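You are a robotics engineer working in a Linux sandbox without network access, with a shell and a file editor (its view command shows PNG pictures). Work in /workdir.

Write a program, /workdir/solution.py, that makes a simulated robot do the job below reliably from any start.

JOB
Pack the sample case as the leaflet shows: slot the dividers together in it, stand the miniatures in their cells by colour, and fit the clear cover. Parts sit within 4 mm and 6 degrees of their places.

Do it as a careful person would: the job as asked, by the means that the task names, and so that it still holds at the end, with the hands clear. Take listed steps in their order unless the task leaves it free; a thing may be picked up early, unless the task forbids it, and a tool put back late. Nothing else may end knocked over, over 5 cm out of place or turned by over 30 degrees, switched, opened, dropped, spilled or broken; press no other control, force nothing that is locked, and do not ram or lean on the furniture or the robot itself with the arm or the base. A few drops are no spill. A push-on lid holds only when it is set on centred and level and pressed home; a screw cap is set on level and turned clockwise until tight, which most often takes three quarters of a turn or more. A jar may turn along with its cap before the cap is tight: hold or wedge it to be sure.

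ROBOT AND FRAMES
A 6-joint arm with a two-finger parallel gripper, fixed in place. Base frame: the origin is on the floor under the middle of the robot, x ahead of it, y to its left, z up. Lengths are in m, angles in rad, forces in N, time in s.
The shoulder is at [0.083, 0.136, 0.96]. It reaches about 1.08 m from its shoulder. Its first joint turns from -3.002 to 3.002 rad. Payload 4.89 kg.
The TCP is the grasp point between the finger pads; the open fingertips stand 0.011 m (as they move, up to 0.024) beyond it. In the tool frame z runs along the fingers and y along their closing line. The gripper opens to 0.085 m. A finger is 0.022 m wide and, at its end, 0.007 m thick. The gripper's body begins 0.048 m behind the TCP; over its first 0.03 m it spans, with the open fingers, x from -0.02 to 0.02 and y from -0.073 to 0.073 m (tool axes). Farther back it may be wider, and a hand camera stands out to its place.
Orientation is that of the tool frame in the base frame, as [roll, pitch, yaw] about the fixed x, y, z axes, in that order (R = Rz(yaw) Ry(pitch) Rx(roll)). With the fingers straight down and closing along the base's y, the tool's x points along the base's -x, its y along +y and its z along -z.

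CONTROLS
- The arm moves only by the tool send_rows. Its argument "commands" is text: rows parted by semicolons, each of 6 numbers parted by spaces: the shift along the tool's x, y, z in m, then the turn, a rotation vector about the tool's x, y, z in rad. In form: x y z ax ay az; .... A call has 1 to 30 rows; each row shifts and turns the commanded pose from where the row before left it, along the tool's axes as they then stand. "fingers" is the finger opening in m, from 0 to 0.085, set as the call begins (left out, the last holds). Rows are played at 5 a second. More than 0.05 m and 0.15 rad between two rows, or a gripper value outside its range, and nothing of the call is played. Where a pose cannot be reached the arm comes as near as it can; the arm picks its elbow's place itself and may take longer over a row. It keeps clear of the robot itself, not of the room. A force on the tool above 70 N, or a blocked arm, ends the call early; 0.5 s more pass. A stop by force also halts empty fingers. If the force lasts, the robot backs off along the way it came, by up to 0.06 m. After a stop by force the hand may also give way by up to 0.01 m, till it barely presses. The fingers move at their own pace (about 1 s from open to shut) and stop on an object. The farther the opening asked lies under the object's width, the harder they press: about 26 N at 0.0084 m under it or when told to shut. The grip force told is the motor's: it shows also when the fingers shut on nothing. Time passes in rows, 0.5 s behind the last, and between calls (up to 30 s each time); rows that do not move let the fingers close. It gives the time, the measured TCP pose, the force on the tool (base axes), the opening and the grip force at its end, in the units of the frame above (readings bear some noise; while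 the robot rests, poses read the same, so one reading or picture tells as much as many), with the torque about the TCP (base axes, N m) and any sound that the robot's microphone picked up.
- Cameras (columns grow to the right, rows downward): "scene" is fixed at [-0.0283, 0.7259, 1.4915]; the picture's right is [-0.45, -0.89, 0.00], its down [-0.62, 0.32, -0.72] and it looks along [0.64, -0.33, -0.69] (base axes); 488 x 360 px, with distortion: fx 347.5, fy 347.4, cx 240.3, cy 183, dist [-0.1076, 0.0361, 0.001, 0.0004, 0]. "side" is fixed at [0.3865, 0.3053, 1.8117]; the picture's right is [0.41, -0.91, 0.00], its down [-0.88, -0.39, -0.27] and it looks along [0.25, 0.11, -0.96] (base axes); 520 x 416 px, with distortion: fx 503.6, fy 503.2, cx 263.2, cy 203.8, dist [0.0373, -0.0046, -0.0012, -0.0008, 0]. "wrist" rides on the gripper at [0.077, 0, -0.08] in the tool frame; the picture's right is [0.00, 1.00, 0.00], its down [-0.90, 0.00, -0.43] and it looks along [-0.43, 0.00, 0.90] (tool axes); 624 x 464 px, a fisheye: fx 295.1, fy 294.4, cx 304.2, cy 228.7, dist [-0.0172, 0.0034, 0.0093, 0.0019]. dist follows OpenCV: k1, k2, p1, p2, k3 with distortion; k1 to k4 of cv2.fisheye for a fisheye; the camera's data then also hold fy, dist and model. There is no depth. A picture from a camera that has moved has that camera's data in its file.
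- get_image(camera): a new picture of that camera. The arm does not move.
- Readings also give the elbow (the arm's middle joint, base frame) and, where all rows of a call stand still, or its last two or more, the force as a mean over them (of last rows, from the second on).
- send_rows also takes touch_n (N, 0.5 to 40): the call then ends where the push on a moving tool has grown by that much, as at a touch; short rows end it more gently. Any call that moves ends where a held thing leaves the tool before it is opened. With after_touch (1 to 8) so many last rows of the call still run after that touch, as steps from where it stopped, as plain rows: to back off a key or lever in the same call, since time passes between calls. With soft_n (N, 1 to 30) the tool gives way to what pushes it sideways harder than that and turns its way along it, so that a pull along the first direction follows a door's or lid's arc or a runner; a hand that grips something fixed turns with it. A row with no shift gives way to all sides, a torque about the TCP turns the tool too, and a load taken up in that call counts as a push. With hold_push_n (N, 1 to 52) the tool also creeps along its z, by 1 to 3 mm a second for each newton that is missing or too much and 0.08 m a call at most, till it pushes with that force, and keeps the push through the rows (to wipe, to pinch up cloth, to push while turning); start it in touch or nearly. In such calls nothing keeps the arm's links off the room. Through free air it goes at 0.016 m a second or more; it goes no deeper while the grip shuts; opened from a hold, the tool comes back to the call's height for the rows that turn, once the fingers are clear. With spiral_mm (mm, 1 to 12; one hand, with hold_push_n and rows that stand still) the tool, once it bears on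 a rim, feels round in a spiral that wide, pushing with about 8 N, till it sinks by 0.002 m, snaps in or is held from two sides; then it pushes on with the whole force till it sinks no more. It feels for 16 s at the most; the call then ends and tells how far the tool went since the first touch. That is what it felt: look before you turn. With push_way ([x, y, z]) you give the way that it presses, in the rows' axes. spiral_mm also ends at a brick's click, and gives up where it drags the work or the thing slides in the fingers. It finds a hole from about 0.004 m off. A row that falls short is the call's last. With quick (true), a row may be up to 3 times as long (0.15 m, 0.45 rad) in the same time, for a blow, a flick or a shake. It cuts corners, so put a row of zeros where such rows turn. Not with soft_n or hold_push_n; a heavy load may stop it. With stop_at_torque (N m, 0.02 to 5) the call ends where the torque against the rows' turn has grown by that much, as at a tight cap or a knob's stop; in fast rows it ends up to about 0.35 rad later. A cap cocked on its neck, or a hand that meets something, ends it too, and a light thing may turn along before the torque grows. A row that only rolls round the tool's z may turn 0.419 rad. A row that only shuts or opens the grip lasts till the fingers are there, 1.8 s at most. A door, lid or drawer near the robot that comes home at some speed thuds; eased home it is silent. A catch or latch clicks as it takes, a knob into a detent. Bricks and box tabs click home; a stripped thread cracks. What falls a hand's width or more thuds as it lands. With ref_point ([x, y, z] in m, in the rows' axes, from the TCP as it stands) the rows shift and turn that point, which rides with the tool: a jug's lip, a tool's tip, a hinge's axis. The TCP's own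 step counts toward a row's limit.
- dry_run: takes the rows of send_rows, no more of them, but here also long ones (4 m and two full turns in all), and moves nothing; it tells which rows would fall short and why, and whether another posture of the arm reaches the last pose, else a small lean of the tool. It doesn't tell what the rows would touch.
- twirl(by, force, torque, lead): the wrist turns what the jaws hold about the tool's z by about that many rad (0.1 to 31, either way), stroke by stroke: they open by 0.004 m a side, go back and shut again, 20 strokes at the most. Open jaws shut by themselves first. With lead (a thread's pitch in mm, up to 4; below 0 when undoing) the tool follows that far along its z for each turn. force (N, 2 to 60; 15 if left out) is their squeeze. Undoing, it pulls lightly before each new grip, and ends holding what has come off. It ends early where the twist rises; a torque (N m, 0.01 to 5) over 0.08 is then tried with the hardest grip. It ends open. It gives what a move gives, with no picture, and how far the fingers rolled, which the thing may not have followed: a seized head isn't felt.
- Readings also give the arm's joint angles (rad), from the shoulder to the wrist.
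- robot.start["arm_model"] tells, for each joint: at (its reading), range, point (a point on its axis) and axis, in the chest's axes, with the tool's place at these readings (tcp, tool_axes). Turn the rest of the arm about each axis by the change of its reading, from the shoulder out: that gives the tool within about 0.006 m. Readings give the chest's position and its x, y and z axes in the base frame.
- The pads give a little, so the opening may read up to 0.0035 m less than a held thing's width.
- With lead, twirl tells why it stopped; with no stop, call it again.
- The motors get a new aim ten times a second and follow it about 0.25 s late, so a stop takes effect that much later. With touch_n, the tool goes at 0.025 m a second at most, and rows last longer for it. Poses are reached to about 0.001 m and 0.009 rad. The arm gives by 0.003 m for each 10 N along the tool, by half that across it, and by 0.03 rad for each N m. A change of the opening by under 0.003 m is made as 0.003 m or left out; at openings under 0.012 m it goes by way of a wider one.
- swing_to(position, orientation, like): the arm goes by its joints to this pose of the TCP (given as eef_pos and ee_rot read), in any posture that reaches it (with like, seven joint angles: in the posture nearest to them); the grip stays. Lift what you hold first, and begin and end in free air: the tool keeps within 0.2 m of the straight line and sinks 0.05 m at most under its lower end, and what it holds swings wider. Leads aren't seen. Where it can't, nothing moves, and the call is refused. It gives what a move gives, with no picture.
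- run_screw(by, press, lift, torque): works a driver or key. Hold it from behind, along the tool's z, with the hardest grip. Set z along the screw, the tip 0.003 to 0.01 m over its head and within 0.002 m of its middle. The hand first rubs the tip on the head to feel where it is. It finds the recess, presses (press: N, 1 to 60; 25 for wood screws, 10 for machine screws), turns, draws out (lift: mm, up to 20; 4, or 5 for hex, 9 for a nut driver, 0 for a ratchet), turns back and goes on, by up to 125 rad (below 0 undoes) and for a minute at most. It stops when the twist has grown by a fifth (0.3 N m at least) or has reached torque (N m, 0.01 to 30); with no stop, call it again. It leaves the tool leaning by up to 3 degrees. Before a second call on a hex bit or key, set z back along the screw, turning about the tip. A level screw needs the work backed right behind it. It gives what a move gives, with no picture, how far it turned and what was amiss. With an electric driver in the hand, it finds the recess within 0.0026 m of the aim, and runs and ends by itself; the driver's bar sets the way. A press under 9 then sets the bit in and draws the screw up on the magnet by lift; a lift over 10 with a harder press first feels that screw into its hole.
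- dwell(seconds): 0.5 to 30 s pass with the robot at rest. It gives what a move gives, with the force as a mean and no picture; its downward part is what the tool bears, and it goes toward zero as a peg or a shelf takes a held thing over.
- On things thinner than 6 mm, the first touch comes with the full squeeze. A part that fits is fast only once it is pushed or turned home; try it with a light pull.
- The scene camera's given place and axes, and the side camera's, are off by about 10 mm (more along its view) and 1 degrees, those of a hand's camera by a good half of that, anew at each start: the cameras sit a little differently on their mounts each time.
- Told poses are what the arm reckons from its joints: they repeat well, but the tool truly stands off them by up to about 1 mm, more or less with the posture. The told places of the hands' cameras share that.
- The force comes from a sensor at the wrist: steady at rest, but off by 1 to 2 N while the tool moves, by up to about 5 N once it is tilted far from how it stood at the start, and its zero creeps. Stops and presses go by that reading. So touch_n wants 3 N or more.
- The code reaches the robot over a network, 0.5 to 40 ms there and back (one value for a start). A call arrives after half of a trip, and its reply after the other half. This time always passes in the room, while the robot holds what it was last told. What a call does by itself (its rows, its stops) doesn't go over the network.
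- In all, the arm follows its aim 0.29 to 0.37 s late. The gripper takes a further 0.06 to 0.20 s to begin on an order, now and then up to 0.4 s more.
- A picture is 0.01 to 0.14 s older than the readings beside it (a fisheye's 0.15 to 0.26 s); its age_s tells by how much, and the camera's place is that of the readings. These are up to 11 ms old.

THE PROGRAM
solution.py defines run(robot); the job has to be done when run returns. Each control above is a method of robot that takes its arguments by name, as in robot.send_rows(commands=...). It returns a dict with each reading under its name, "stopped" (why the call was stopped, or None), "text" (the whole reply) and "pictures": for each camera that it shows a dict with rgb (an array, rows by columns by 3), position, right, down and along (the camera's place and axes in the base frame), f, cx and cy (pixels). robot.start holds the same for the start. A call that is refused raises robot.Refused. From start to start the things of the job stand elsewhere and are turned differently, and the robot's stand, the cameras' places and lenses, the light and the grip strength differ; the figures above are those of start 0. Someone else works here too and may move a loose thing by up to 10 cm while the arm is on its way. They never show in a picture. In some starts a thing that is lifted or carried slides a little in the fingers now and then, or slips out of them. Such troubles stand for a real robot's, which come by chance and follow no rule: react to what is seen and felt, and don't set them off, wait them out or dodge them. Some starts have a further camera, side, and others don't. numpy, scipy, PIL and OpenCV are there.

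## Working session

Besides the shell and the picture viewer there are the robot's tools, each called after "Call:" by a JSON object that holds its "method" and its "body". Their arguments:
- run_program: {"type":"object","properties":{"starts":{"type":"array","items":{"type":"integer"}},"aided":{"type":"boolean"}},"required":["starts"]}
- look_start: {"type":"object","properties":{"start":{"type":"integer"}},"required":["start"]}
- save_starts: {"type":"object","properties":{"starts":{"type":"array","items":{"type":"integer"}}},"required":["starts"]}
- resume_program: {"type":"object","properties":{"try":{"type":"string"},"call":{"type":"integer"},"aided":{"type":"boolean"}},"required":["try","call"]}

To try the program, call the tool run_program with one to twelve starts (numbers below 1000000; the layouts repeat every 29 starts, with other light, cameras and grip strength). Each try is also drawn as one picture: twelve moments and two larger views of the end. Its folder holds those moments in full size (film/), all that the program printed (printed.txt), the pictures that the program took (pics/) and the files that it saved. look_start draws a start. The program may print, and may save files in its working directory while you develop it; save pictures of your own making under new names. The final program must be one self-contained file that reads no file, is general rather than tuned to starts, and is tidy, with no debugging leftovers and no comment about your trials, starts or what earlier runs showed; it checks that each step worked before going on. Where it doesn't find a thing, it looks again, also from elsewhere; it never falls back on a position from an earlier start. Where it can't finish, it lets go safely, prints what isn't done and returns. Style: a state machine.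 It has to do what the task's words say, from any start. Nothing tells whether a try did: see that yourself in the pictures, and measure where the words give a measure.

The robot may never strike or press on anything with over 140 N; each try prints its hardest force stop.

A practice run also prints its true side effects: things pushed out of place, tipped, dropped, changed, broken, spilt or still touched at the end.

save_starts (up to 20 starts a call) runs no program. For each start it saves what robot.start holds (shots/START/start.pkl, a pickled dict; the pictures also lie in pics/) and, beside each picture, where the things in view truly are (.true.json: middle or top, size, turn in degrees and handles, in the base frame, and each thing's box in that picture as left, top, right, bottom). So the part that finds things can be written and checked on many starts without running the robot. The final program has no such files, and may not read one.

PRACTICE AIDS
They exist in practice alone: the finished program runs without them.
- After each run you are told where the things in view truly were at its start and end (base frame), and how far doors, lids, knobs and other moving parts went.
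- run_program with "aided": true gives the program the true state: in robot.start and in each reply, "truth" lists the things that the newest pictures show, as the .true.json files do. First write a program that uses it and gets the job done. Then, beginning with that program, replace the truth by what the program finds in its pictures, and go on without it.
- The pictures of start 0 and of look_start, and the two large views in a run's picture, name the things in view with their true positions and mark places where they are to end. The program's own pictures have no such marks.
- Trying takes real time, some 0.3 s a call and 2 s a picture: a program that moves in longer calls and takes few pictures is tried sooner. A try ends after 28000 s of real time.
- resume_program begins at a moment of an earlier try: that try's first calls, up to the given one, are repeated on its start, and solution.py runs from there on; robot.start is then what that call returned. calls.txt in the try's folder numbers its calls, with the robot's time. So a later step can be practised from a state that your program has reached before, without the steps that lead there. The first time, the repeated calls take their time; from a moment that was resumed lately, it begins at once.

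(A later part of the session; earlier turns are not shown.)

```bash
cd /workdir/dev && cat p1_arm.py p2_eye.py
```

```text
import collections
import functools
import itertools
import math
from dataclasses import dataclass

import cv2
import numpy as np
from scipy.ndimage import gaussian_filter1d, maximum_filter1d
from scipy.spatial.transform import Rotation

MM = 0.001
DEG = math.pi / 180
UP = np.array([0.0, 0.0, 1.0])


# ---------------------------------------------------------------- geometry

def unit(v):
    return v / np.linalg.norm(v, axis=-1, keepdims=True)


def wrap(angle, period=2 * math.pi):
    return (angle + period / 2) % period - period / 2


def heading(angle):
    return np.array([math.cos(angle), math.sin(angle), 0.0])


def bearing(v):
    return math.atan2(v[1], v[0])


def span(v):
    """A vector's length on the table's plane."""
    return math.hypot(v[0], v[1])


def turn(rotvec):
    return cv2.Rodrigues(np.asarray(rotvec, float))[0]


def turn_of(matrix):
    return Rotation.from_matrix(matrix).as_rotvec()


class Pose:
    """A rigid placement: position p and axes R (as columns)."""

    def __init__(self, p=(0, 0, 0), R=None):
        self.p = np.array(p, float)
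        self.R = np.eye(3) if R is None else np.array(R, float)

    @staticmethod
    def level(p, yaw):
        return Pose(p, turn(yaw * UP))

    @property
    def yaw(self):
        return bearing(self.R[:, 0])

    def __matmul__(self, other):
        return Pose(self(other.p), self.R @ other.R)

    def __call__(self, points):
        return np.asarray(points, float) @ self.R.T + self.p

    def inverse(self):
        return Pose(-self.p @ self.R, self.R.T)

    def shifted(self, by):
        return Pose(self.p + by, self.R)

    def raised(self, by):
        return self.shifted(by * UP)

    def at_height(self, z):
        return self.raised(z - self.p[2])

    def nudged(self, twist):
        """The pose after a shift and a turn in its own axes."""
        return self @ Pose(twist[:3], turn(twist[3:]))

    def to(self, other):
        """The shift and turn in its own axes that lead to another pose."""
        step = self.inverse() @ other
        return np.r_[step.p, turn_of(step.R)]


def hand_axes(facing, lean=0.0):
    """Tool axes with the fingers down and the camera looking along `facing`; `lean` swings the tips that way."""
    ahead, left = heading(facing), heading(facing + math.pi / 2)
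    return turn(-lean * left) @ np.column_stack([-ahead, left, -UP])


# ---------------------------------------------------------------- the arm

SHOULDER = np.array([0.06, 0.0, 0.96])
WRIST_OFFSET, WRIST_LINK, HAND_LENGTH = 0.133, 0.100, 0.242
STRETCH = 0.811
ROLL_LIMIT = 165 * DEG
CAMERA_ON_HAND = np.array([0.077, 0.0, -0.080])
ROW_SHIFT, ROW_TURN, ROWS_PER_CALL = 0.045, 0.14, 30


def wrist_frame(pose):
    """The wrist's place from the shoulder, the first joint's angle and the directions of the two wrist links."""
    z = pose.R[:, 2]
    wrist = pose.p - HAND_LENGTH * z - SHOULDER
    swing = bearing(wrist) - math.asin(min(1.0, WRIST_OFFSET / span(wrist)))
    across = heading(swing + math.pi / 2)
    return wrist, swing, across, unit(np.cross(z, across))


def posture(pose):
    """Shoulder-to-wrist distance, first joint and last joint that a tool pose needs."""
    wrist, swing, across, link = wrist_frame(pose)
    stretch = np.linalg.norm(wrist - WRIST_LINK * link - WRIST_OFFSET * across)
    roll = math.atan2(-pose.R[:, 0] @ np.cross(pose.R[:, 2], link), -pose.R[:, 0] @ link)
    return stretch, swing, roll


def wrist_points(pose):
    """Points on the underside of the wrist's housings."""
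    wrist, _, across, link = wrist_frame(pose)
    spine = np.array([(0, 0), (0.05, 0), (0.11, 0), (0.1, 0.06), (0.1, 0.12), (0.1, 0.16)]) @ [link, across]
    rim = [0.025 * heading(k * math.pi / 2) - 0.045 * UP for k in range(4)]
    return (SHOULDER + wrist - spine[:, None] + rim).reshape(-1, 3)


def drawn_in(pose):
    """The pose moved towards the shoulder as far as the arm's length demands."""
    inward = -heading(bearing(pose.p - SHOULDER))
    for _ in range(20):
        excess = posture(pose)[0] - STRETCH - 0.002
        if excess < 0:
            break
        pose = pose.shifted(inward * (excess + 0.0005))
    return pose


def blend(start, goal):
    """A function from 0..1 to the poses of a straight move that keeps the last joint in range."""
    ends = []
    for pose in (start, goal):
        z = pose.R[:, 2]
        axis = np.cross(-UP, z)
        tilt = axis * math.acos(np.clip(-z[2], -1, 1)) / max(np.linalg.norm(axis), 1e-9)
        facing = bearing(-turn(-tilt) @ pose.R[:, 0])
        _, swing, roll = posture(pose)
        ends.append(np.r_[pose.p, turn(-facing * UP) @ tilt, swing - roll + wrap(facing - swing + roll)])

    def between(share):
        v = ends[0] + share * (ends[1] - ends[0])
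        return Pose(v[:3], turn(v[6] * UP) @ turn(v[3:6]) @ hand_axes(0.0))

    return between, abs(ends[1][6] - ends[0][6]) + np.linalg.norm(ends[1][3:6] - ends[0][3:6])


class Arm:
    """Moves the tool in base coordinates and keeps the newest readings."""

    def __init__(self, robot):
        self.robot = robot
        self.note(robot.start)
        self.aim = self.pose

    def note(self, reply):
        self.pose = Pose(reply["eef_pos"], Rotation.from_euler("xyz", reply["ee_rot"]).as_matrix())
        self.force = np.array(reply.get("mean force", reply["ft_force"]), float)
        self.width = reply["gripper_width"]
        self.stopped = reply["stopped"]

    def play(self, poses, **options):
        """Sends the poses as rows; True if the tool came to the last of them."""
        for first in range(0, len(poses), ROWS_PER_CALL):
            batch = poses[first:first + ROWS_PER_CALL]
            rows = [before.to(after) for before, after in zip([self.aim] + batch, batch)]
            self.note(self.robot.send_rows(commands=";".join(" ".join("%.6f" % v for v in row) for row in rows),
                                           **options))
            miss = batch[-1].to(self.pose)
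            gap = np.linalg.norm(miss[:3]) + 0.1 * np.linalg.norm(miss[3:])
            if self.stopped or gap > 12 * MM:
                self.aim = self.pose
                return False
            self.aim = batch[-1].nudged(miss * (1.0 if gap > 2.5 * MM else 0.3))
        return True

    def move(self, *goals, step=ROW_SHIFT, rest=0, **options):
        """Straight moves through the goals, with `rest` still rows at the end."""
        poses, start = [], self.aim
        for goal in goals:
            between, angle = blend(start, goal)
            count = math.ceil(max(np.linalg.norm(goal.p - start.p) / step, angle / ROW_TURN, 1e-6))
            for count in range(count, 4 * count):
                leg = [drawn_in(between((i + 1) / count)) for i in range(count)]
                if all(np.linalg.norm(a.p - b.p) < 0.049 for a, b in zip([start] + leg, leg)):
                    break
            poses += leg
            start = leg[-1]
        return self.play(poses + [start] * rest, **options)

    def feel(self, goal, newtons=5.0, step=5 * MM, rest=0):
        """A slow move that ends at a touch; True if it touched."""
        return not self.move(goal, step=step, rest=rest, touch_n=newtons)

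    def fingers(self, opening):
        self.play([self.aim], fingers=opening)


# ---------------------------------------------------------------- pictures

def ramp(value, low, high):
    return np.clip((value - low) / (high - low), 0, 1)


def box(x, y, z):
    """Corners of a box; a number stands for a span about zero. All in mm."""
    spans = [(-s / 2, s / 2) if np.isscalar(s) else s for s in (x, y, z)]
    return np.array(list(itertools.product(*spans)), float) * MM


def lathe(*profile):
    """Points of a round solid from (radius, height) pairs in mm."""
    angles = np.linspace(0, 2 * math.pi, 48, endpoint=False)
    return np.vstack([np.c_[r * np.cos(angles), r * np.sin(angles), np.full(48, z)] for r, z in profile]) * MM


def fingertip(opening):
    """How far the fingertips stand beyond the TCP."""
    return float(np.interp(opening, [0.0, 0.02, 0.04, 0.06, 0.085], [0.024, 0.0237, 0.022, 0.0185, 0.011]))


def camera_on_hand():
    along = unit(np.array([-0.43, 0.0, 0.903]))
    right = np.array([0.0, 1.0, 0.0])
    return Pose(CAMERA_ON_HAND, np.column_stack([right, np.cross(along, right), along]))


class View:
    """A picture of the hand camera, with colours relative to the grey of the table."""

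    def __init__(self, picture, hand, opening, mount=None):
        self.hand = hand
        self.pose = hand @ (mount or camera_on_hand())
        self.focal = np.array([picture["f"], picture["fy"]], float)
        self.centre = np.array([picture["cx"], picture["cy"]], float)
        self.bend = np.array(picture["dist"], float)
        rgb = picture["rgb"].astype(np.float32)
        self.clear = self.unhidden(rgb.shape[:2], opening, 2.0 if mount else 9.0)
        seen = rgb[self.clear > 0]
        pale = seen[np.ptp(seen, axis=1) < 0.25 * seen.max(axis=1)]
        pale = pale if len(pale) > 500 else seen
        level = pale.sum(axis=1)
        self.rgb = rgb / np.median(pale[level > 0.6 * np.percentile(level, 90)], axis=0)
        self.maps = {}

    def unhidden(self, size, opening, margin):
        """1 where the picture shows the room, 0 on the gripper and outside the lens."""
        rows, columns = np.indices(size)
        clear = np.hypot(columns - self.centre[0], rows - self.centre[1]) < 1.04 * self.focal[0]
        clear = clear.astype(np.uint8)
        half, tip = opening / 2 / MM, fingertip(opening) / MM + margin
        pieces = [box((-20, 20 + margin), (y, y + 20), (-75, -26 + margin)) for y in range(-90, 90, 20)]
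        for side in (-1, 1):
            pieces.append(box(22 + 2 * margin, (half - margin, half + 8 + margin), (-30, tip)) * [1, side, 1])
            pieces.append(box(27 + 2 * margin, (half - margin, half + 20 + margin), (-60, tip - 36)) * [1, side, 1])
        for piece in pieces:
            cv2.fillConvexPoly(clear, cv2.convexHull(self.pixels(self.hand(piece)).astype(np.int32)), 0)
        return cv2.erode(clear, np.ones((5, 5), np.uint8), borderValue=0).astype(np.float32)

    def pixels(self, points, pose=None):
        pose = pose or self.pose
        c = (np.asarray(points) - pose.p) @ pose.R
        radius = np.hypot(c[..., 0], c[..., 1]) + 1e-12
        angle = np.minimum(np.arctan2(radius, c[..., 2]), 1.5)
        bent = angle * np.polyval(np.r_[self.bend[::-1], 1.0], angle * angle)
        return c[..., :2] * (bent / radius)[..., None] * self.focal + self.centre

    def map(self, name):
        if name not in self.maps:
            if name in CONTRASTS:
                self.maps[name] = self.rgb @ np.array(CONTRASTS[name], np.float32)
            else:
                r, g, b = cv2.split(cv2.GaussianBlur(self.rgb, (0, 0), 0.8) + 0.03)
                self.maps[name] = LIKENESS[name](r, g, b).astype(np.float32)
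        return self.maps[name]

    @staticmethod
    def read(image, pixels):
        grid = pixels.astype(np.float32).reshape(-1, pixels.shape[-2], 2)
        values = cv2.remap(image, grid, None, cv2.INTER_LINEAR)
        return values.reshape(pixels.shape[:-1] + image.shape[2:])

    def at(self, name, points):
        """A map's values at points of the room, and whether the picture shows them."""
        pixels = self.pixels(points)
        return self.read(self.map(name), pixels), self.read(self.clear, pixels)


# Linear mixes of red, green and blue in which a part stands out brighter than what is around it.
CONTRASTS = {
    "brown": (2.7, -2.85, -0.85),
    "yellow": (0.4, 0.6, -1.0),
    "wood": (1.2, 0.4, -1.1),
    "pale": (1 / 3, 1 / 3, 1 / 3),
}

# How much a colour looks like a material, from 0 to 1.
LIKENESS = {
    "case": lambda r, g, b: (ramp(r / g, 1.04, 1.16) * ramp(g, 0.72, 0.52) * ramp(r / g, 2.6, 2.1)
                             * ramp(g / b, 1.55, 1.3)),
    "gold": lambda r, g, b: (np.maximum(ramp(b / g, 0.66, 0.46), ramp(b / g, 0.93, 0.85) * ramp(g, 1.35, 1.55))
                             * ramp(g / r, 0.55, 0.66) * ramp(g / r, 1.15, 1.05)),
    "brass": lambda r, g, b: ramp(b / g, 0.90, 0.65) * ramp(g / r, 0.60, 0.72) * ramp(g / r, 1.12, 1.02),
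    "tan": lambda r, g, b: (ramp(b / g, 0.92, 0.82) * ramp(b / g, 0.35, 0.48) * ramp(g / r, 0.55, 0.65)
                            * ramp(g / r, 1.05, 0.99)),
    "cream": lambda r, g, b: (ramp(b / g, 0.94, 0.88) * ramp(b / g, 0.62, 0.72) * ramp(g / r, 0.86, 0.92)
                              * ramp(g, 0.3, 0.5)),
    "red": lambda r, g, b: ramp(r / g, 1.6, 2.4) * ramp(r, 0.3, 0.5) * ramp(b / g, 0.7, 0.9),
    "blue": lambda r, g, b: ramp(b / np.maximum(r, g), 1.2, 1.7),
    "green": lambda r, g, b: ramp(g / r, 1.25, 1.8) * ramp(g / b, 1.05, 1.3),
    "white": lambda r, g, b: (ramp(np.minimum(np.minimum(r, g), b) / np.maximum(np.maximum(r, g), b), 0.68, 0.8)
                              * ramp(g, 0.45, 0.7)),
    "ivory": lambda r, g, b: ramp(b / r, 0.62, 0.75) * ramp(b / r, 1.02, 0.95) * ramp(g, 0.5, 1.3),
}


# ---------------------------------------------------------------- fitting outlines

def silhouette(view, points):
    """The corners of a convex solid that lie on its outline, in order around it."""
    towards = unit(points.mean(axis=0) - view.pose.p)
    across = unit(np.cross(towards, view.pose.R[:, 0]))
    local = (points - view.pose.p) @ np.column_stack([across, np.cross(towards, across), towards])
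    flat = local[:, :2] / np.maximum(local[:, 2:], 1e-3)
    return points[cv2.convexHull(flat.astype(np.float32), returnPoints=False)[:, 0]]


def covered(view, rim, points, margin):
    """Whether points are seen inside an outline, or outside it by less than an angle."""
    rays = unit(rim - view.pose.p)
    walls = np.cross(rays, np.roll(rays, -1, axis=0))
    walls = unit(walls[np.linalg.norm(walls, axis=1) > 1e-9])
    walls *= np.sign(walls @ rays.mean(axis=0))[:, None]
    return (unit(points - view.pose.p) @ walls.T).min(axis=1) > -margin


def outline(view, pose, pieces, hiders=(), spacing=4.0):
    """Spots on the visible outline of a part: own coordinates, pixels and outward normals."""
    rims = [silhouette(view, pose(piece)) for piece in pieces]
    points, normals = [], []
    for rim in rims:
        loop = np.vstack([rim, rim[:1]])
        sides = np.diff(loop, axis=0)
        lengths = np.linalg.norm(np.diff(view.pixels(loop), axis=0), axis=1) + 1e-6
        starts = np.r_[0, np.cumsum(lengths)]
        count = max(16, int(starts[-1] / spacing))
        where = (np.arange(count) + 0.5) * starts[-1] / count
        index = np.searchsorted(starts, where) - 1
        spots = loop[index] + sides[index] * ((where - starts[index]) / lengths[index])[:, None]
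        outward = unit(np.cross(sides[index], spots - view.pose.p))
        outward *= np.sign(((spots - rim.mean(axis=0)) * outward).sum(axis=1))[:, None]
        keep = np.ones(count, bool)
        for other in rims:
            if other is not rim:
                keep &= ~covered(view, other, spots, 0.0)
        for other in hiders:
            keep &= ~covered(view, silhouette(view, other), spots, 0.012) | (spots[:, 2] > other[:, 2].max())
        along = unit(view.pixels(spots + 1e-4 * unit(sides[index])) - view.pixels(spots))
        normal = along[:, ::-1] * [1, -1]
        normal *= np.sign(((view.pixels(spots + 1e-4 * outward) - view.pixels(spots)) * normal).sum(axis=1))[:, None]
        points.append(spots[keep])
        normals.append(normal[keep])
    points, normals = np.vstack(points), np.vstack(normals)
    pixels = view.pixels(points)
    shown = view.read(view.clear, pixels) > 0.99 if len(points) else np.zeros(0, bool)
    return pose.inverse()(points[shown]), pixels[shown], normals[shown]


def find_edges(view, contrast, pixels, normals, reach, least):
    """How far out along each normal the contrast drops most, and whether it drops enough."""
    steps = np.arange(-reach - 3, reach + 3.01, 0.5)
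    lines = pixels[:, None] + steps[:, None] * normals[:, None]
    aside = normals[:, None, ::-1] * [1, -1]
    profile = np.mean([view.read(view.map(contrast), lines + k * aside) for k in (-1.2, 0, 1.2)], axis=0)
    drop = -2 * gaussian_filter1d(profile, 1.6, axis=1, order=1)[:, 5:-5]
    steps = steps[5:-5]
    peaks = (drop[:, 1:-1] >= drop[:, :-2]) & (drop[:, 1:-1] > drop[:, 2:])
    merit = np.where(peaks, drop[:, 1:-1] * (1 - 0.5 * (steps[1:-1] / reach) ** 2), 0)
    best = merit.argmax(axis=1) + 1
    before, peak, after = (drop[np.arange(len(best)), best + k] for k in (-1, 0, 1))
    offset = steps[best] + 0.25 * (before - after) / np.minimum(before - 2 * peak + after, -1e-6)
    return offset, (merit.max(axis=1) > 0) & (peak > least)


@dataclass
class Look:
    """Convex pieces of a part whose joint outline shows in one contrast."""
    pieces: list
    contrast: str
    least: float = 0.04


@dataclass
class Fit:
    pose: Pose
    support: float
    spots: int
    spread: np.ndarray
    mount: Pose = None


ON_TABLE = (1, 1, 0, 0, 0, 1)
SLIDING = (1, 1, 0, 0, 0, 0)


def fit(views, pose, looks, freedom, reaches=(10, 6, 3, 2), hiders=(), mount=None):
    """Lays a part's outline onto the edges in the views.

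    `freedom` is how far (m, rad) each of the part's six coordinates may be expected to be off.
    Where a `mount` is given, the camera's seat on the hand is fitted as well.
    """
    give = np.r_[freedom, [0.01] * 3 + [0.02] * 3 if mount else []]
    active = np.flatnonzero(give)
    first_pose, first_mount, state = pose, mount, np.zeros(len(give))

    def placed(values):
        return first_pose.nudged(values[:6]), mount and first_mount.nudged(values[6:])

    def misses(values, marks):
        part, seat = placed(values)
        return np.concatenate([((view.pixels(part(own), seat and view.hand @ seat) - target) * normal).sum(axis=1)
                               for view, own, target, normal in marks])

    result = Fit(pose, 0.0, 0, np.full(6, np.inf), mount)
    for reach in reaches:
        marks, total = [], 0
        for view, look in itertools.product(views, looks):
            if mount:
                view.pose = view.hand @ result.mount
            own, pixels, normals = outline(view, result.pose, look.pieces, hiders)
            total += len(own)
            if len(own):
                offset, found = find_edges(view, look.contrast, pixels, normals, reach, look.least)
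                marks.append((view, own[found], (pixels + offset[:, None] * normals)[found], normals[found]))
        if sum(len(mark[1]) for mark in marks) < 8:
            return Fit(result.pose, 0.0, total, np.full(6, np.inf), result.mount)
        miss = misses(state, marks)
        slopes = np.column_stack([(misses(state + 1e-5 * np.eye(len(give))[k], marks) - miss) / 1e-5 for k in active])
        prior = np.diag(1 / give[active] ** 2)
        change = np.zeros(len(active))
        for scale in np.geomspace(reach / 2, max(reach / 8, 0.35), 6):
            weight = 1 / (1 + ((miss + slopes @ change) / scale) ** 2) ** 2
            normal_matrix = slopes.T @ (slopes * weight[:, None]) + prior
            change = -np.linalg.solve(normal_matrix, slopes.T @ (weight * miss) + prior @ state[active])
        state[active] += change
        spread = np.zeros(len(give))
        spread[active] = np.sqrt(np.diag(np.linalg.inv(normal_matrix)))
        part, seat = placed(state)
        result = Fit(part, np.sum(np.abs(miss + slopes @ change) < 1.0) / total, total, spread[:6], seat)
    return result


# ---------------------------------------------------------------- searching the table

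def each(views, name, points):
    """A map's values at the points in each of the views, and whether that view shows them."""
    return np.array([view.at(name, points) for view in views]).swapaxes(0, 1)


def lay(views, name, points):
    """The mean of a map over the views that show each of the points, steeper looks counting more."""
    total = weights = 0
    for view in views:
        values, shown = view.at(name, points)
        weight = shown * unit(view.pose.p - points)[..., 2] ** 6
        total, weights = total + values * weight, weights + weight
    return (total / (weights + 1e-3)).astype(np.float32)


def shown(views, points):
    """1 at the points that one of the views shows."""
    return np.max([view.read(view.clear, view.pixels(points)) for view in views], axis=0)


class Plan:
    """A square grid on the table, onto which pictures are laid at any height."""

    def __init__(self, centre, radius, pitch, margin=0.14):
        self.pitch, self.z = pitch, centre[2]
        count = round((radius + margin) / pitch)
        ticks = np.arange(-count, count + 1) * pitch
        self.x, self.y = np.meshgrid(centre[0] + ticks, centre[1] + ticks)
        self.inside = np.hypot(self.x - centre[0], self.y - centre[1]) <= radius

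    def points(self, height):
        return np.dstack([self.x, self.y, np.full_like(self.x, self.z + height)])

    def lay(self, views, name, height):
        return lay(views, name, self.points(height))

    def stencil(self, yaw, zones):
        """A kernel that sums the weighted means over rectangular frames (weight, outer size, inner size)."""
        half = math.ceil(max(math.hypot(*outer) for _, outer, _ in zones) * MM / 2 / self.pitch)
        x, y = np.meshgrid(*[np.arange(-half, half + 1) * self.pitch] * 2)
        along = np.abs(x * math.cos(yaw) + y * math.sin(yaw))
        across = np.abs(y * math.cos(yaw) - x * math.sin(yaw))

        def within(size):
            return (ramp(size[0] * MM / 2 - along, -self.pitch / 2, self.pitch / 2)
                    * ramp(size[1] * MM / 2 - across, -self.pitch / 2, self.pitch / 2))

        kernel = 0
        for weight, outer, inner in zones:
            area = within(outer) - (within(inner) if inner else 0)
            kernel = kernel + weight * area / area.sum()
        return kernel.astype(np.float32)

    def peaks(self, score, apart, least, most):
        """Grid indices of the highest scores that lie some way apart."""
        score, found = np.where(self.inside, score, -1), []
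        while len(found) < most and score.max() > least:
            index = np.unravel_index(score.argmax(), score.shape)
            found.append(index)
            score[np.hypot(self.x - self.x[index], self.y - self.y[index]) < apart] = -1
        return found

    def search(self, image, zones, least, most=3, step=5 * DEG):
        """The best level poses for a rectangular pattern."""
        yaws = np.arange(0, math.pi, step)
        scores = np.array([cv2.filter2D(image, -1, self.stencil(yaw, zones), borderType=cv2.BORDER_CONSTANT)
                           for yaw in yaws])
        return [Pose.level([self.x[i], self.y[i], self.z], yaws[scores[:, i[0], i[1]].argmax()])
                for i in self.peaks(scores.max(axis=0), 0.06, least, most)]
```

```bash
cd /workdir/dev && cat p3_find.py p3b_fallen.py p4_plan.py
```

```text
# ---------------------------------------------------------------- the parts

CELL = 44 * MM
RACK_FLOOR, FLOOR, LEDGE, LIP = 6 * MM, 8 * MM, 43.7 * MM, 54 * MM
DIVIDER_HEIGHT, CAP_TOP, COVER_TOP, KNOB_TOP = 44 * MM, 98 * MM, 72 * MM, 96 * MM
COLOURS = ("red", "blue", "green", "white")
DIVIDERS = {"long": 179 * MM, "short": 127 * MM}
SLOTS = [Pose([0, k * 30 * MM, RACK_FLOOR]) for k in range(-2, 3)]

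CASE_BODY = [box(194.7, 150.8, (0, 43.7)), box(182, 138, (30, 54))]
CAP = lathe((9, 80), (9, 98))
CAP_FACE = lathe((9, 97))
BOTTLE = lathe((15, 0), (18, 66), (17.6, 72), (14.5, 77), (9, 80))
SHOULDERS = lathe((17, 44), (18, 66), (17.6, 72), (14.5, 77), (9, 80))
KNOB = box(41.5, 14, (71, 96))
CAP_MIDDLE = 89 * MM * UP


def cover_bars():
    def at(middle):
        return middle - 1.55, middle + 1.55

    bars = [box(at(x), at(y), (2, 71)) for x in (-96.1, 96.1) for y in (-74, 74)]
    for z, side in itertools.product((2, 71), (-1, 1)):
        bars += [box(195.3, at(74 * side), at(z)), box(at(96.1 * side), 151.1, at(z))]
    return bars


# How each kind of part shows in a picture. A part's origin is the middle of its underside.
LOOKS = {
    "case": [Look(CASE_BODY, "brown", 0.05)],
    "long": [Look([box(span, 3, (43.99, 44)) for span in ((-89.5, -48), (-40, -4), (4, 40), (48, 89.5))],
                  "wood", 0.02)],
    "short": [Look([box(127, 3, (43.99, 44))], "wood", 0.02)],
    "cover": [Look(cover_bars() + [KNOB], "yellow", 0.02)],
    **{colour: [Look([CAP_FACE], "yellow", 0.03)] for colour in COLOURS},
}

# The convex pieces that each kind of part fills.
SOLIDS = {
    "case": [box(195, 151, (0, 8))] + [box(195, (64 * side, 75.5 * side), (0, 54)) for side in (-1, 1)]
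    + [box((86.5 * side, 97.5 * side), 151, (0, 54)) for side in (-1, 1)],
    "rack": [box(175, 155, (0, 6))] + [box((44 * side, 66 * side), 155, (0, 24)) for side in (-1, 1)],
    "cover": [box(195, 151, (0, 72)), KNOB],
    **{kind: [box(length / MM, 3, (0, 44))] for kind, length in DIVIDERS.items()},
    **{colour: [BOTTLE, CAP] for colour in COLOURS},
}


@dataclass(eq=False)
class Part:
    kind: str
    pose: Pose
    astray: bool = False

    @property
    def middle(self):
        corners = np.vstack(SOLIDS[self.kind])
        return self.pose((corners.min(axis=0) + corners.max(axis=0)) / 2)

    def solids(self):
        return [self.pose(piece) for piece in SOLIDS[self.kind]]

    def hiders(self):
        """The pieces that one can't see through."""
        return [self.pose(piece) for piece in LOOKS["cover"][0].pieces] if self.kind == "cover" else self.solids()

    def apart(self, point):
        return span(self.pose.p - point)


def steepest(views, point, count):
    """The views that show a point from the most nearly overhead."""
    def merit(view):
        around = point + 0.04 * np.array([heading(k * math.pi / 3) for k in range(6)])
        return view.read(view.clear, view.pixels(around)).mean() * unit(view.pose.p - point)[2]

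    return sorted(views, key=merit, reverse=True)[:count]


def guess_cases(views, centre, radius):
    """Likely poses of the case: dark brown frames with none of that brown around them."""
    plan = Plan(centre, radius, 4 * MM)
    zones = [(1, (192, 148), (170, 126)), (-1, (250, 206), (224, 180))]
    return plan.search(plan.lay(views, "case", LEDGE), zones, 0.25)


def find_cover(views, centre, radius):
    """The cover, told by the gold frame around its top."""
    plan = Plan(centre, radius, 2.5 * MM)
    zones = [(1, (196, 152), (188, 144)), (-0.5, (180, 136), (160, 116)), (-0.5, (224, 180), (204, 160))]
    for guess in plan.search(plan.lay(views, "brass", COVER_TOP - MM), zones, 0.12, step=3 * DEG):
        found = fit(steepest(views, guess.p, 2), guess, LOOKS["cover"], ON_TABLE, (6, 4, 3, 2))
        if found.support > 0.35:
            return Part("cover", found.pose)
    return None


def guess_racks(views, centre, radius, case):
    """Likely poses of the rack: squares of tan or cream wood."""
    plan = Plan(centre, radius, 5 * MM)
    wood = np.maximum(plan.lay(views, "tan", 0.02), plan.lay(views, "cream", 0.02))
    wood[np.hypot(plan.x - case.p[0], plan.y - case.p[1]) < 0.1] = 0
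    return plan.search(wood, [(1, (160, 160), None), (-1.5, (240, 240), (205, 205))], 0.25)


def strips(views, foot, along, across):
    """How much each spot of a grid (mm) above `foot` looks like a divider's top edge; 0 where it is hidden."""
    x, y = np.meshgrid(along * MM, across * MM)
    grids = [foot(np.dstack([x, y + aside, 0 * x + DIVIDER_HEIGHT])) for aside in (0, 3.5 * MM, -3.5 * MM)]
    middle, left, right = (lay(views, "wood", grid) for grid in grids)
    seen = np.min([shown(views, grid) for grid in grids], axis=0) > 0.99
    return (ramp(middle - np.maximum(left, right), 0.01, 0.07) - 0.4) * seen


def find_rack(views, guess):
    """The rack, told by the comb that the dividers in its five slots make."""
    across, best, rack = np.arange(-100, 101), 0.2, None
    for yaw in guess.yaw + np.add.outer([0, 90], np.arange(-12, 13)).ravel() * DEG:
        foot = Pose.level(guess.p, yaw)
        lines = maximum_filter1d(strips(views, foot.raised(RACK_FLOOR), np.arange(-48, 49, 4), across).mean(axis=1), 3)
        comb = np.mean([lines[k:k + 81] for k in range(0, 121, 30)], axis=0)
        if comb.max() > best:
            best, rack = comb.max(), Part("rack", foot @ Pose([0, across[comb.argmax() + 60] * MM, 0]))
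    return rack


def find_divider(views, slot):
    """The divider that stands in or near a slot; a long one is cream and has notches in its top edge."""
    along, across, spans = np.arange(-150, 151), np.arange(-5, 5.1, 0.5), np.abs(np.arange(-100, 101))
    middle = slot(np.stack(np.meshgrid(along[110:190] * MM, across * MM, DIVIDER_HEIGHT), axis=-1)[:, :, 0])
    cream = lay(views, "cream", middle).sum(axis=1) / (shown(views, middle).sum(axis=1) + 5)
    kind = "long" if cream.max() > 0.4 else "short"
    pattern = spans < 64 if kind == "short" else (spans < 90) & (spans > 3) & (np.abs(spans - 44) > 3)
    best, guess = 8, None
    for twist in np.arange(-2, 2.1, 0.5) * DEG:
        foot = slot @ Pose.level((0, 0, 0), twist)
        match = cv2.matchTemplate(strips(views, foot, along, across), np.float32(pattern[None]), cv2.TM_CCORR)
        match -= 0.45 * np.abs(along[100:-100])
        row, column = np.unravel_index(match.argmax(), match.shape)
        if match.max() > best:
            best, guess = match.max(), foot @ Pose([along[column + 100] * MM, across[row] * MM, 0])
    if guess is None:
        return None
    found = fit(views, guess, LOOKS[kind], (0.001, 0.01, 0, 0, 0, 0.05), (5, 3, 2))
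    return Part(kind, found.pose) if found.support > 0.4 else None


def find_held_divider(view, part):
    """The pose of a divider between the fingers, which may sit well off its middle."""
    look = Look(SOLIDS[part.kind], "wood", 0.03)
    top = Look([box(DIVIDERS[part.kind] / MM, 3, (43.99, 44))], "wood", 0.03)

    def merit(pose):
        _, pixels, normals = outline(view, pose, look.pieces, spacing=1.5)
        offset, found = find_edges(view, look.contrast, pixels, normals, 3, look.least)
        return (found * ramp(np.abs(offset), 3.0, 1.0) - 0.5).sum()

    rough = fit([view], part.pose, [look], (0, 0.002, 0, 0.01, 0, 0.02), (8, 4, 2)).pose
    rough = max((rough @ Pose([along * MM, 0, 0]) for along in range(-18, 19)), key=merit)
    rough = fit([view], rough, [look], (0.002, 0.001, 0, 0, 0, 0.02), (4, 3, 2)).pose
    pose = part.pose @ Pose([part.pose.to(rough)[0], 0, 0])
    found = fit([view], pose, [top], (0, 0.0005, 0, 0, 0, 0.008), (5, 3, 2))
    change = pose.to(found.pose)
    return found.pose if abs(change[1]) < 0.9 * MM and abs(change[5]) < 0.014 else pose


def colour_at(views, foot):
    """The colour of a miniature that stands at a place, read off its shoulder."""
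    ring = foot + lathe((15, 76), (17, 72))[None]
    shares = {colour: lay(views, colour, ring).mean() for colour in COLOURS}
    best = max(COLOURS[:3], key=shares.get)
    return best if shares[best] > 0.2 else "white" if shares["white"] > 0.35 else None


def find_miniatures(views, centre, radius):
    """The miniatures that stand at the level of `centre`, told by their gold caps."""
    plan = Plan(centre, radius, 2 * MM, 0.03)
    gold = plan.lay(views, "gold", CAP_TOP - 4 * MM)
    score = cv2.filter2D(gold, -1, plan.stencil(0, [(1, (14, 14), None), (-1.5, (44, 44), (32, 32))]))
    parts = []
    for index in plan.peaks(score, 0.03, 0.3, 24):
        guess = Pose([plan.x[index], plan.y[index], centre[2]])
        near = steepest(views, guess.p + CAP_TOP * UP, 2)
        found = fit(near, guess, LOOKS["red"], SLIDING, (6, 4, 3, 2))
        colour = colour_at(near, found.pose.p)
        gold, clear = each(near, "gold", found.pose(CAP_FACE[None] * [0.5, 0.5, 1]))
        if colour and found.support > 0.35 and (gold + 1 - clear).mean(axis=(1, 2)).min() > 0.3:
            parts.append(Part(colour, found.pose))
    return parts


# ---------------------------------------------------------------- parts that have fallen

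def probes(xs, zs):
    """Points in a part's x-z plane, on both sides of its z axis; a width may be a function of the height (mm)."""
    return np.array([(side * (x(z) if callable(x) else x), 0, z) for x in xs for z in zs for side in (-1, 1)]) * MM


def miniature_marks(colour):
    body, heights = "ivory" if colour == "white" else colour, range(10, 70, 11)
    return [(body, 0.6, probes([4, lambda z: 12.5 + z / 22], heights)),
            (body, -0.6, probes([lambda z: 17.5 + z / 22], heights)),
            ("gold", 0.4, probes([2, 6.5], (83, 89, 95))), ("gold", -0.4, probes([11.5], (85, 93)))]


# Where a material must show on a part (positive weight) and where, just beside it, it must not.
MARKS = {colour: miniature_marks(colour) for colour in COLOURS}
CORES = {colour: probes([0], range(15, 95, 15)) for colour in COLOURS}


def resemblance(views, kind, origins, axes, roofs):
    """How well the views bear out each of many poses of a part, unless it would float or stick in other things."""
    total, weights = 0, 0.2
    for view in views:
        frames = axes.copy()
        if kind in COLOURS:
            frames[:, :, 0] = unit(np.cross(axes[:, :, 2], origins + 0.05 * axes[:, :, 2] - view.pose.p))
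        for name, weight, points in MARKS[kind]:
            values, clear = view.at(name, origins[:, None] + points @ frames.swapaxes(1, 2))
            total = total + weight * (values * clear).mean(axis=1)
            weights = weights + max(weight, 0) * clear.mean(axis=1)
    gaps = roofs.over(origins[:, None] + CORES[kind] @ axes.swapaxes(1, 2))
    return total / weights - 0.6 * ramp(gaps, 6 * MM, -4 * MM).mean(axis=1) - 0.4 * ramp(gaps.min(axis=1), 0.025, 0.05)


def rate(views, part, roofs):
    return resemblance(views, part.kind, part.pose.p[None], part.pose.R[None], roofs)[0]


def home_in(views, part, roofs, shift, swing):
    """Narrows a random search down on the pose that resembles the views most; returns the part and its score."""
    middle, pose, chance = CORES[part.kind].mean(axis=0), part.pose, np.random.default_rng(0)
    for spread in 0.75 ** np.arange(8):
        twists = spread * chance.normal(size=(240, 6)) * np.repeat([shift, swing], 3)
        axes = pose.R @ Rotation.from_rotvec(twists[:, 3:]).as_matrix()
        scores = resemblance(views, part.kind, pose(middle + twists[:, :3]) - axes @ middle, axes, roofs)
        pose = (pose @ Pose(middle)).nudged(twists[np.argsort(-scores)[:16]].mean(axis=0)) @ Pose(-middle)
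    part = Part(part.kind, pose, True)
    return part, rate(views, part, roofs)


def find_caps(views, centre, radius):
    """The middles of gold spots of a cap's size at any height, from where the views' rays to them cross."""
    plan, heights = Plan(centre, radius, 3 * MM, 0.02), np.arange(10, 150, 7) * MM
    stencil, scores = plan.stencil(0, [(1, (12, 12), None), (-0.7, (44, 44), (32, 32))]), []
    for height in heights:
        gold, clear = each(views, "gold", plan.points(height))
        scores.append(cv2.filter2D((gold * clear).sum(axis=0) / (clear.sum(axis=0) + 0.6), -1, stencil))
    scores, caps = np.array(scores), []

    def vouches(view, spot):
        gold, clear = view.at("gold", spot + probes([0, 4], (-3, 3))[None])
        ray = unit(spot - view.pose.p)
        return (gold * clear).mean() > 0.4 and all(np.linalg.norm(np.cross(ray, cap - spot)) > 0.014 for cap in caps)

    for index in plan.peaks(scores.max(axis=0), 0.02, 0.3, 60):
        spot = plan.points(heights[scores[:, index[0], index[1]].argmax()])[index]
        if sum(vouches(view, spot) for view in views) >= 2:
            caps.append(spot)
    return caps


def is_new(earlier, spot):
    """Whether earlier views show that there was nothing golden at a spot."""
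    gold, clear = each(earlier, "gold", spot + np.vstack([box(12, 12, 12), box(5, 5, 5)])[None])
    return bool(((gold.max(axis=(1, 2)) < 0.4) & (clear.min(axis=(1, 2)) == 1)).any())


def find_fallen_miniature(views, cap, roofs):
    """The miniature that a cap belongs to, however it lies, and its score."""
    axes = Rotation.random(900, random_state=0).as_matrix()
    origins = cap - axes @ CAP_MIDDLE
    scores = {colour: resemblance(views, colour, origins, axes, roofs) for colour in COLOURS}
    colour = max(COLOURS, key=lambda name: scores[name].max())
    best = scores[colour].argmax()
    return home_in(views, Part(colour, Pose(origins[best], axes[best])), roofs, 5 * MM, 0.12)


# ---------------------------------------------------------------- choosing grasps

MOST_TILT = 58 * DEG


@functools.lru_cache(maxsize=None)
def hand_points(opening):
    """Points that fill the hand, in its own axes."""
    def filled(*spans):
        corners = box(*spans)
        ticks = [np.linspace(low, high, 2 + int((high - low) / (7 * MM)))
                 for low, high in zip(corners.min(axis=0), corners.max(axis=0))]
        return np.stack(np.meshgrid(*ticks), axis=-1).reshape(-1, 3)

    half, tip = opening / 2 / MM, fingertip(opening) / MM
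    finger = np.vstack([filled(22, (half, half + 8), (tip - 38, tip)), filled(27, (half, 47), (-48, -36)),
                        filled(27, (half, half + 16), (tip - 46, tip - 38)),
                        filled(27, (half, half + 31), (-48, tip - 45))])
    body = [filled(40, 146, (-80, -48)), filled(80, 80, (-190, -75)), filled((-68, -30), 50, (-120, -75)),
            filled((55, 102), 40, (-115, -70)), filled(120, 120, (-200, -190))]
    return np.vstack([finger, finger * [1, -1, 1]] + body)


class Roofs:
    """How high the known things stand over each place of the table."""
    PITCH, SIZE = 2 * MM, 1.3

    def __init__(self, parts, table):
        self.heights = np.full((round(2 * self.SIZE / self.PITCH),) * 2, table, np.float32)
        for solid in sorted((solid for part in parts for solid in part.solids()), key=lambda s: s[:, 2].max()):
            cv2.fillConvexPoly(self.heights, cv2.convexHull(self.cells(solid)), float(solid[:, 2].max()))
        self.heights = cv2.dilate(self.heights, np.ones((3, 3), np.uint8))

    def cells(self, points):
        return np.clip(np.round((points[..., :2] + self.SIZE) / self.PITCH), 0, len(self.heights) - 1).astype(np.int32)

    def over(self, points):
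        """How high each point is over the things under it."""
        cells = self.cells(points)
        return points[..., 2] - self.heights[cells[..., 1], cells[..., 0]]

    def room(self, points):
        """How far each point is from the nearest thing."""
        bare = (self.heights == self.heights.min()).astype(np.uint8)
        cells = self.cells(points)
        return cv2.distanceTransform(bare, cv2.DIST_L2, 3)[cells[..., 1], cells[..., 0]] * self.PITCH


@dataclass
class Grasp:
    """Where the hand goes, the part's pose in the hand, and how thick the part is between the fingers."""
    hand: Pose
    hold: Pose
    thickness: float

    @staticmethod
    def of(pose, grip, thickness):
        return Grasp(pose @ grip, grip.inverse(), thickness * MM)

    @property
    def opening(self):
        return self.thickness + (13 if self.thickness < 20 * MM else 17) * MM


def pinch(point, facing, lean, depth):
    """The hand with its axis through a point and its closed fingertips `depth` beyond it."""
    axes = hand_axes(facing, lean)
    return Pose(point + (depth - fingertip(0.01)) * axes[:, 2], axes)


def cap_pinch(lean):
    """The hand on a miniature's cap, as far down as its shoulder allows."""
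    slope = abs(lean) * DEG
    height = 91 + 4 * math.sin(slope)
    depth = min(9.5, (height - 81.5 - 11 * math.sin(slope)) / math.cos(slope))
    return pinch(height * MM * UP, 0.0, lean * DEG, depth * MM)


def fallen_miniature_grasps(part):
    """Grasps all around a miniature that lies or leans, by its cap or by its body."""
    grips = [(0.5, cap_pinch(sign * lean), 18) for lean in (0, 20, 35, 50, 70, 90) for sign in (-1, 1)]
    for height, lean, sign, depth in itertools.product(
            range(60, 10, -8), (35, 50, 65, 90, 115, 130, 150, 180), (-1, 1), (8, 3)):
        if 95 - height <= lean <= 205 - 2 * height:
            grips.append((abs(height - 50) / 60 + (8 - depth) / 8,
                          pinch(height * MM * UP, 0.0, sign * lean * DEG, depth * MM), 30 + height // 11))
    for roll in range(0, 360, 15):
        rolled = part.pose @ Pose.level((0, 0, 0), bearing(part.pose.R[2]) + roll * DEG)
        for cost, grip, thickness in grips if abs(rolled.R[2, 1]) < 0.3 else ():
            grasp = Grasp.of(rolled, grip, thickness)
            yield cost + 8 * abs(rolled.R[2, 1]) + grasp.hand.R[2, 2] + grip.R[2, 2], grasp


def grasps(part):
    """Ways to take a part, each with what speaks against it."""
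    outward = bearing(part.pose.p - SHOULDER)
    if part.kind in DIVIDERS:
        offsets = (0, 22, -22, 60, -60) if part.kind == "long" else (0, 44, -44)
        for flip, lean, offset, depth, sway in itertools.product(
                (0, math.pi), (0, 10, -10, -20, -28, -35, -42), offsets, (33, 24, 13), (0, 3, -3, 5.5, -5.5)):
            swayed = part.pose @ Pose(R=turn([sway * DEG, 0, 0]))
            grip = pinch(np.array([offset, 0, 44 - depth / 2]) * MM, flip, lean * DEG, depth / 2 * MM)
            yield (abs(lean) / 10 + abs(offset) / 20 + (33 - depth) / 7 + abs(sway) / 2
                   + 0.1 * abs(wrap(part.pose.yaw + flip - outward)), Grasp.of(swayed, grip, 3))
    elif part.kind == "cover":
        for flip, lean in itertools.product((0, math.pi), (0, -15, -30)):
            grip = pinch(88 * MM * UP, flip, lean * DEG, (13 + lean / 6) * MM)
            yield abs(lean) + abs(wrap(part.pose.yaw + flip - outward)), Grasp.of(part.pose, grip, 16)
    elif part.astray:
        yield from fallen_miniature_grasps(part)
    else:
        for swing, lean in itertools.product(range(-165, 180, 15), (0, 10, 20, -20, -28, -35, -42, -48, -54)):
            yield (abs(lean) / 5 + abs(swing) / 90,
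                   Grasp.of(Pose.level(part.pose.p, outward + swing * DEG), cap_pinch(lean), 18))


def turned_alike(kind, pose):
    """All the poses in which a part of this kind looks the same."""
    return [pose @ Pose.level((0, 0, 0), yaw * DEG) for yaw in range(0, 360, 15 if kind in COLOURS else 180)]


def shortfall(hand, opening, roofs, lift):
    """By how much a hand pose lacks reach or room; 0 if it is fine."""
    lack = max(0.0, math.cos(MOST_TILT) + hand.R[2, 2])
    if lack:
        return 0.1 + lack
    for pose in (hand, hand.raised(lift)):
        stretch, _, roll = posture(pose)
        lack += 3 * max(0.0, stretch - STRETCH, 0.25 - stretch) + 0.2 * max(0.0, abs(roll) - ROLL_LIMIT)
    if lack > 0.02:
        return 0.05 + lack
    return lack + max(0.0, MM - roofs.over(np.vstack([hand(hand_points(opening)), wrist_points(hand)])).min())


def best_seat(kind, place, hold, opening, roofs):
    """Of the poses that fill a place, the handiest for a part held this way, and its shortfall."""
    grip, best = hold.inverse(), None

    def handiness(seat):
        stretch, _, roll = posture(seat @ grip)
        return stretch + 0.03 * abs(roll) + abs((seat @ grip).R[2, 1])

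    for seat in sorted(turned_alike(kind, place), key=handiness):
        lack = shortfall(seat @ grip, opening, roofs, 0.06)
        if best is None or lack < best[1]:
            best = seat, lack
        if lack == 0:
            break
    return best


def best_grasp(part, places, roofs, misses=0):
    """The plainest grasp that has reach and room at the part and at one of the places, and its shortfall.

    The more grasps have missed before, the more the choice is varied.
    """
    chance = np.random.default_rng(misses)
    options = [grasp for _, grasp in sorted(grasps(part), key=lambda option: option[0] + misses * chance.random())]
    lacks, best = {}, None
    for place, (index, grasp) in itertools.product(places, enumerate(options)):
        if index not in lacks:
            lacks[index] = shortfall(grasp.hand, grasp.opening, roofs, 0.04)
        if best is None or lacks[index] < best[1]:
            lack = lacks[index] + best_seat(part.kind, place, grasp.hold, grasp.opening, roofs)[1]
            if best is None or lack < best[1]:
                best = grasp, lack
        if best[1] == 0:
            break
    return best
```

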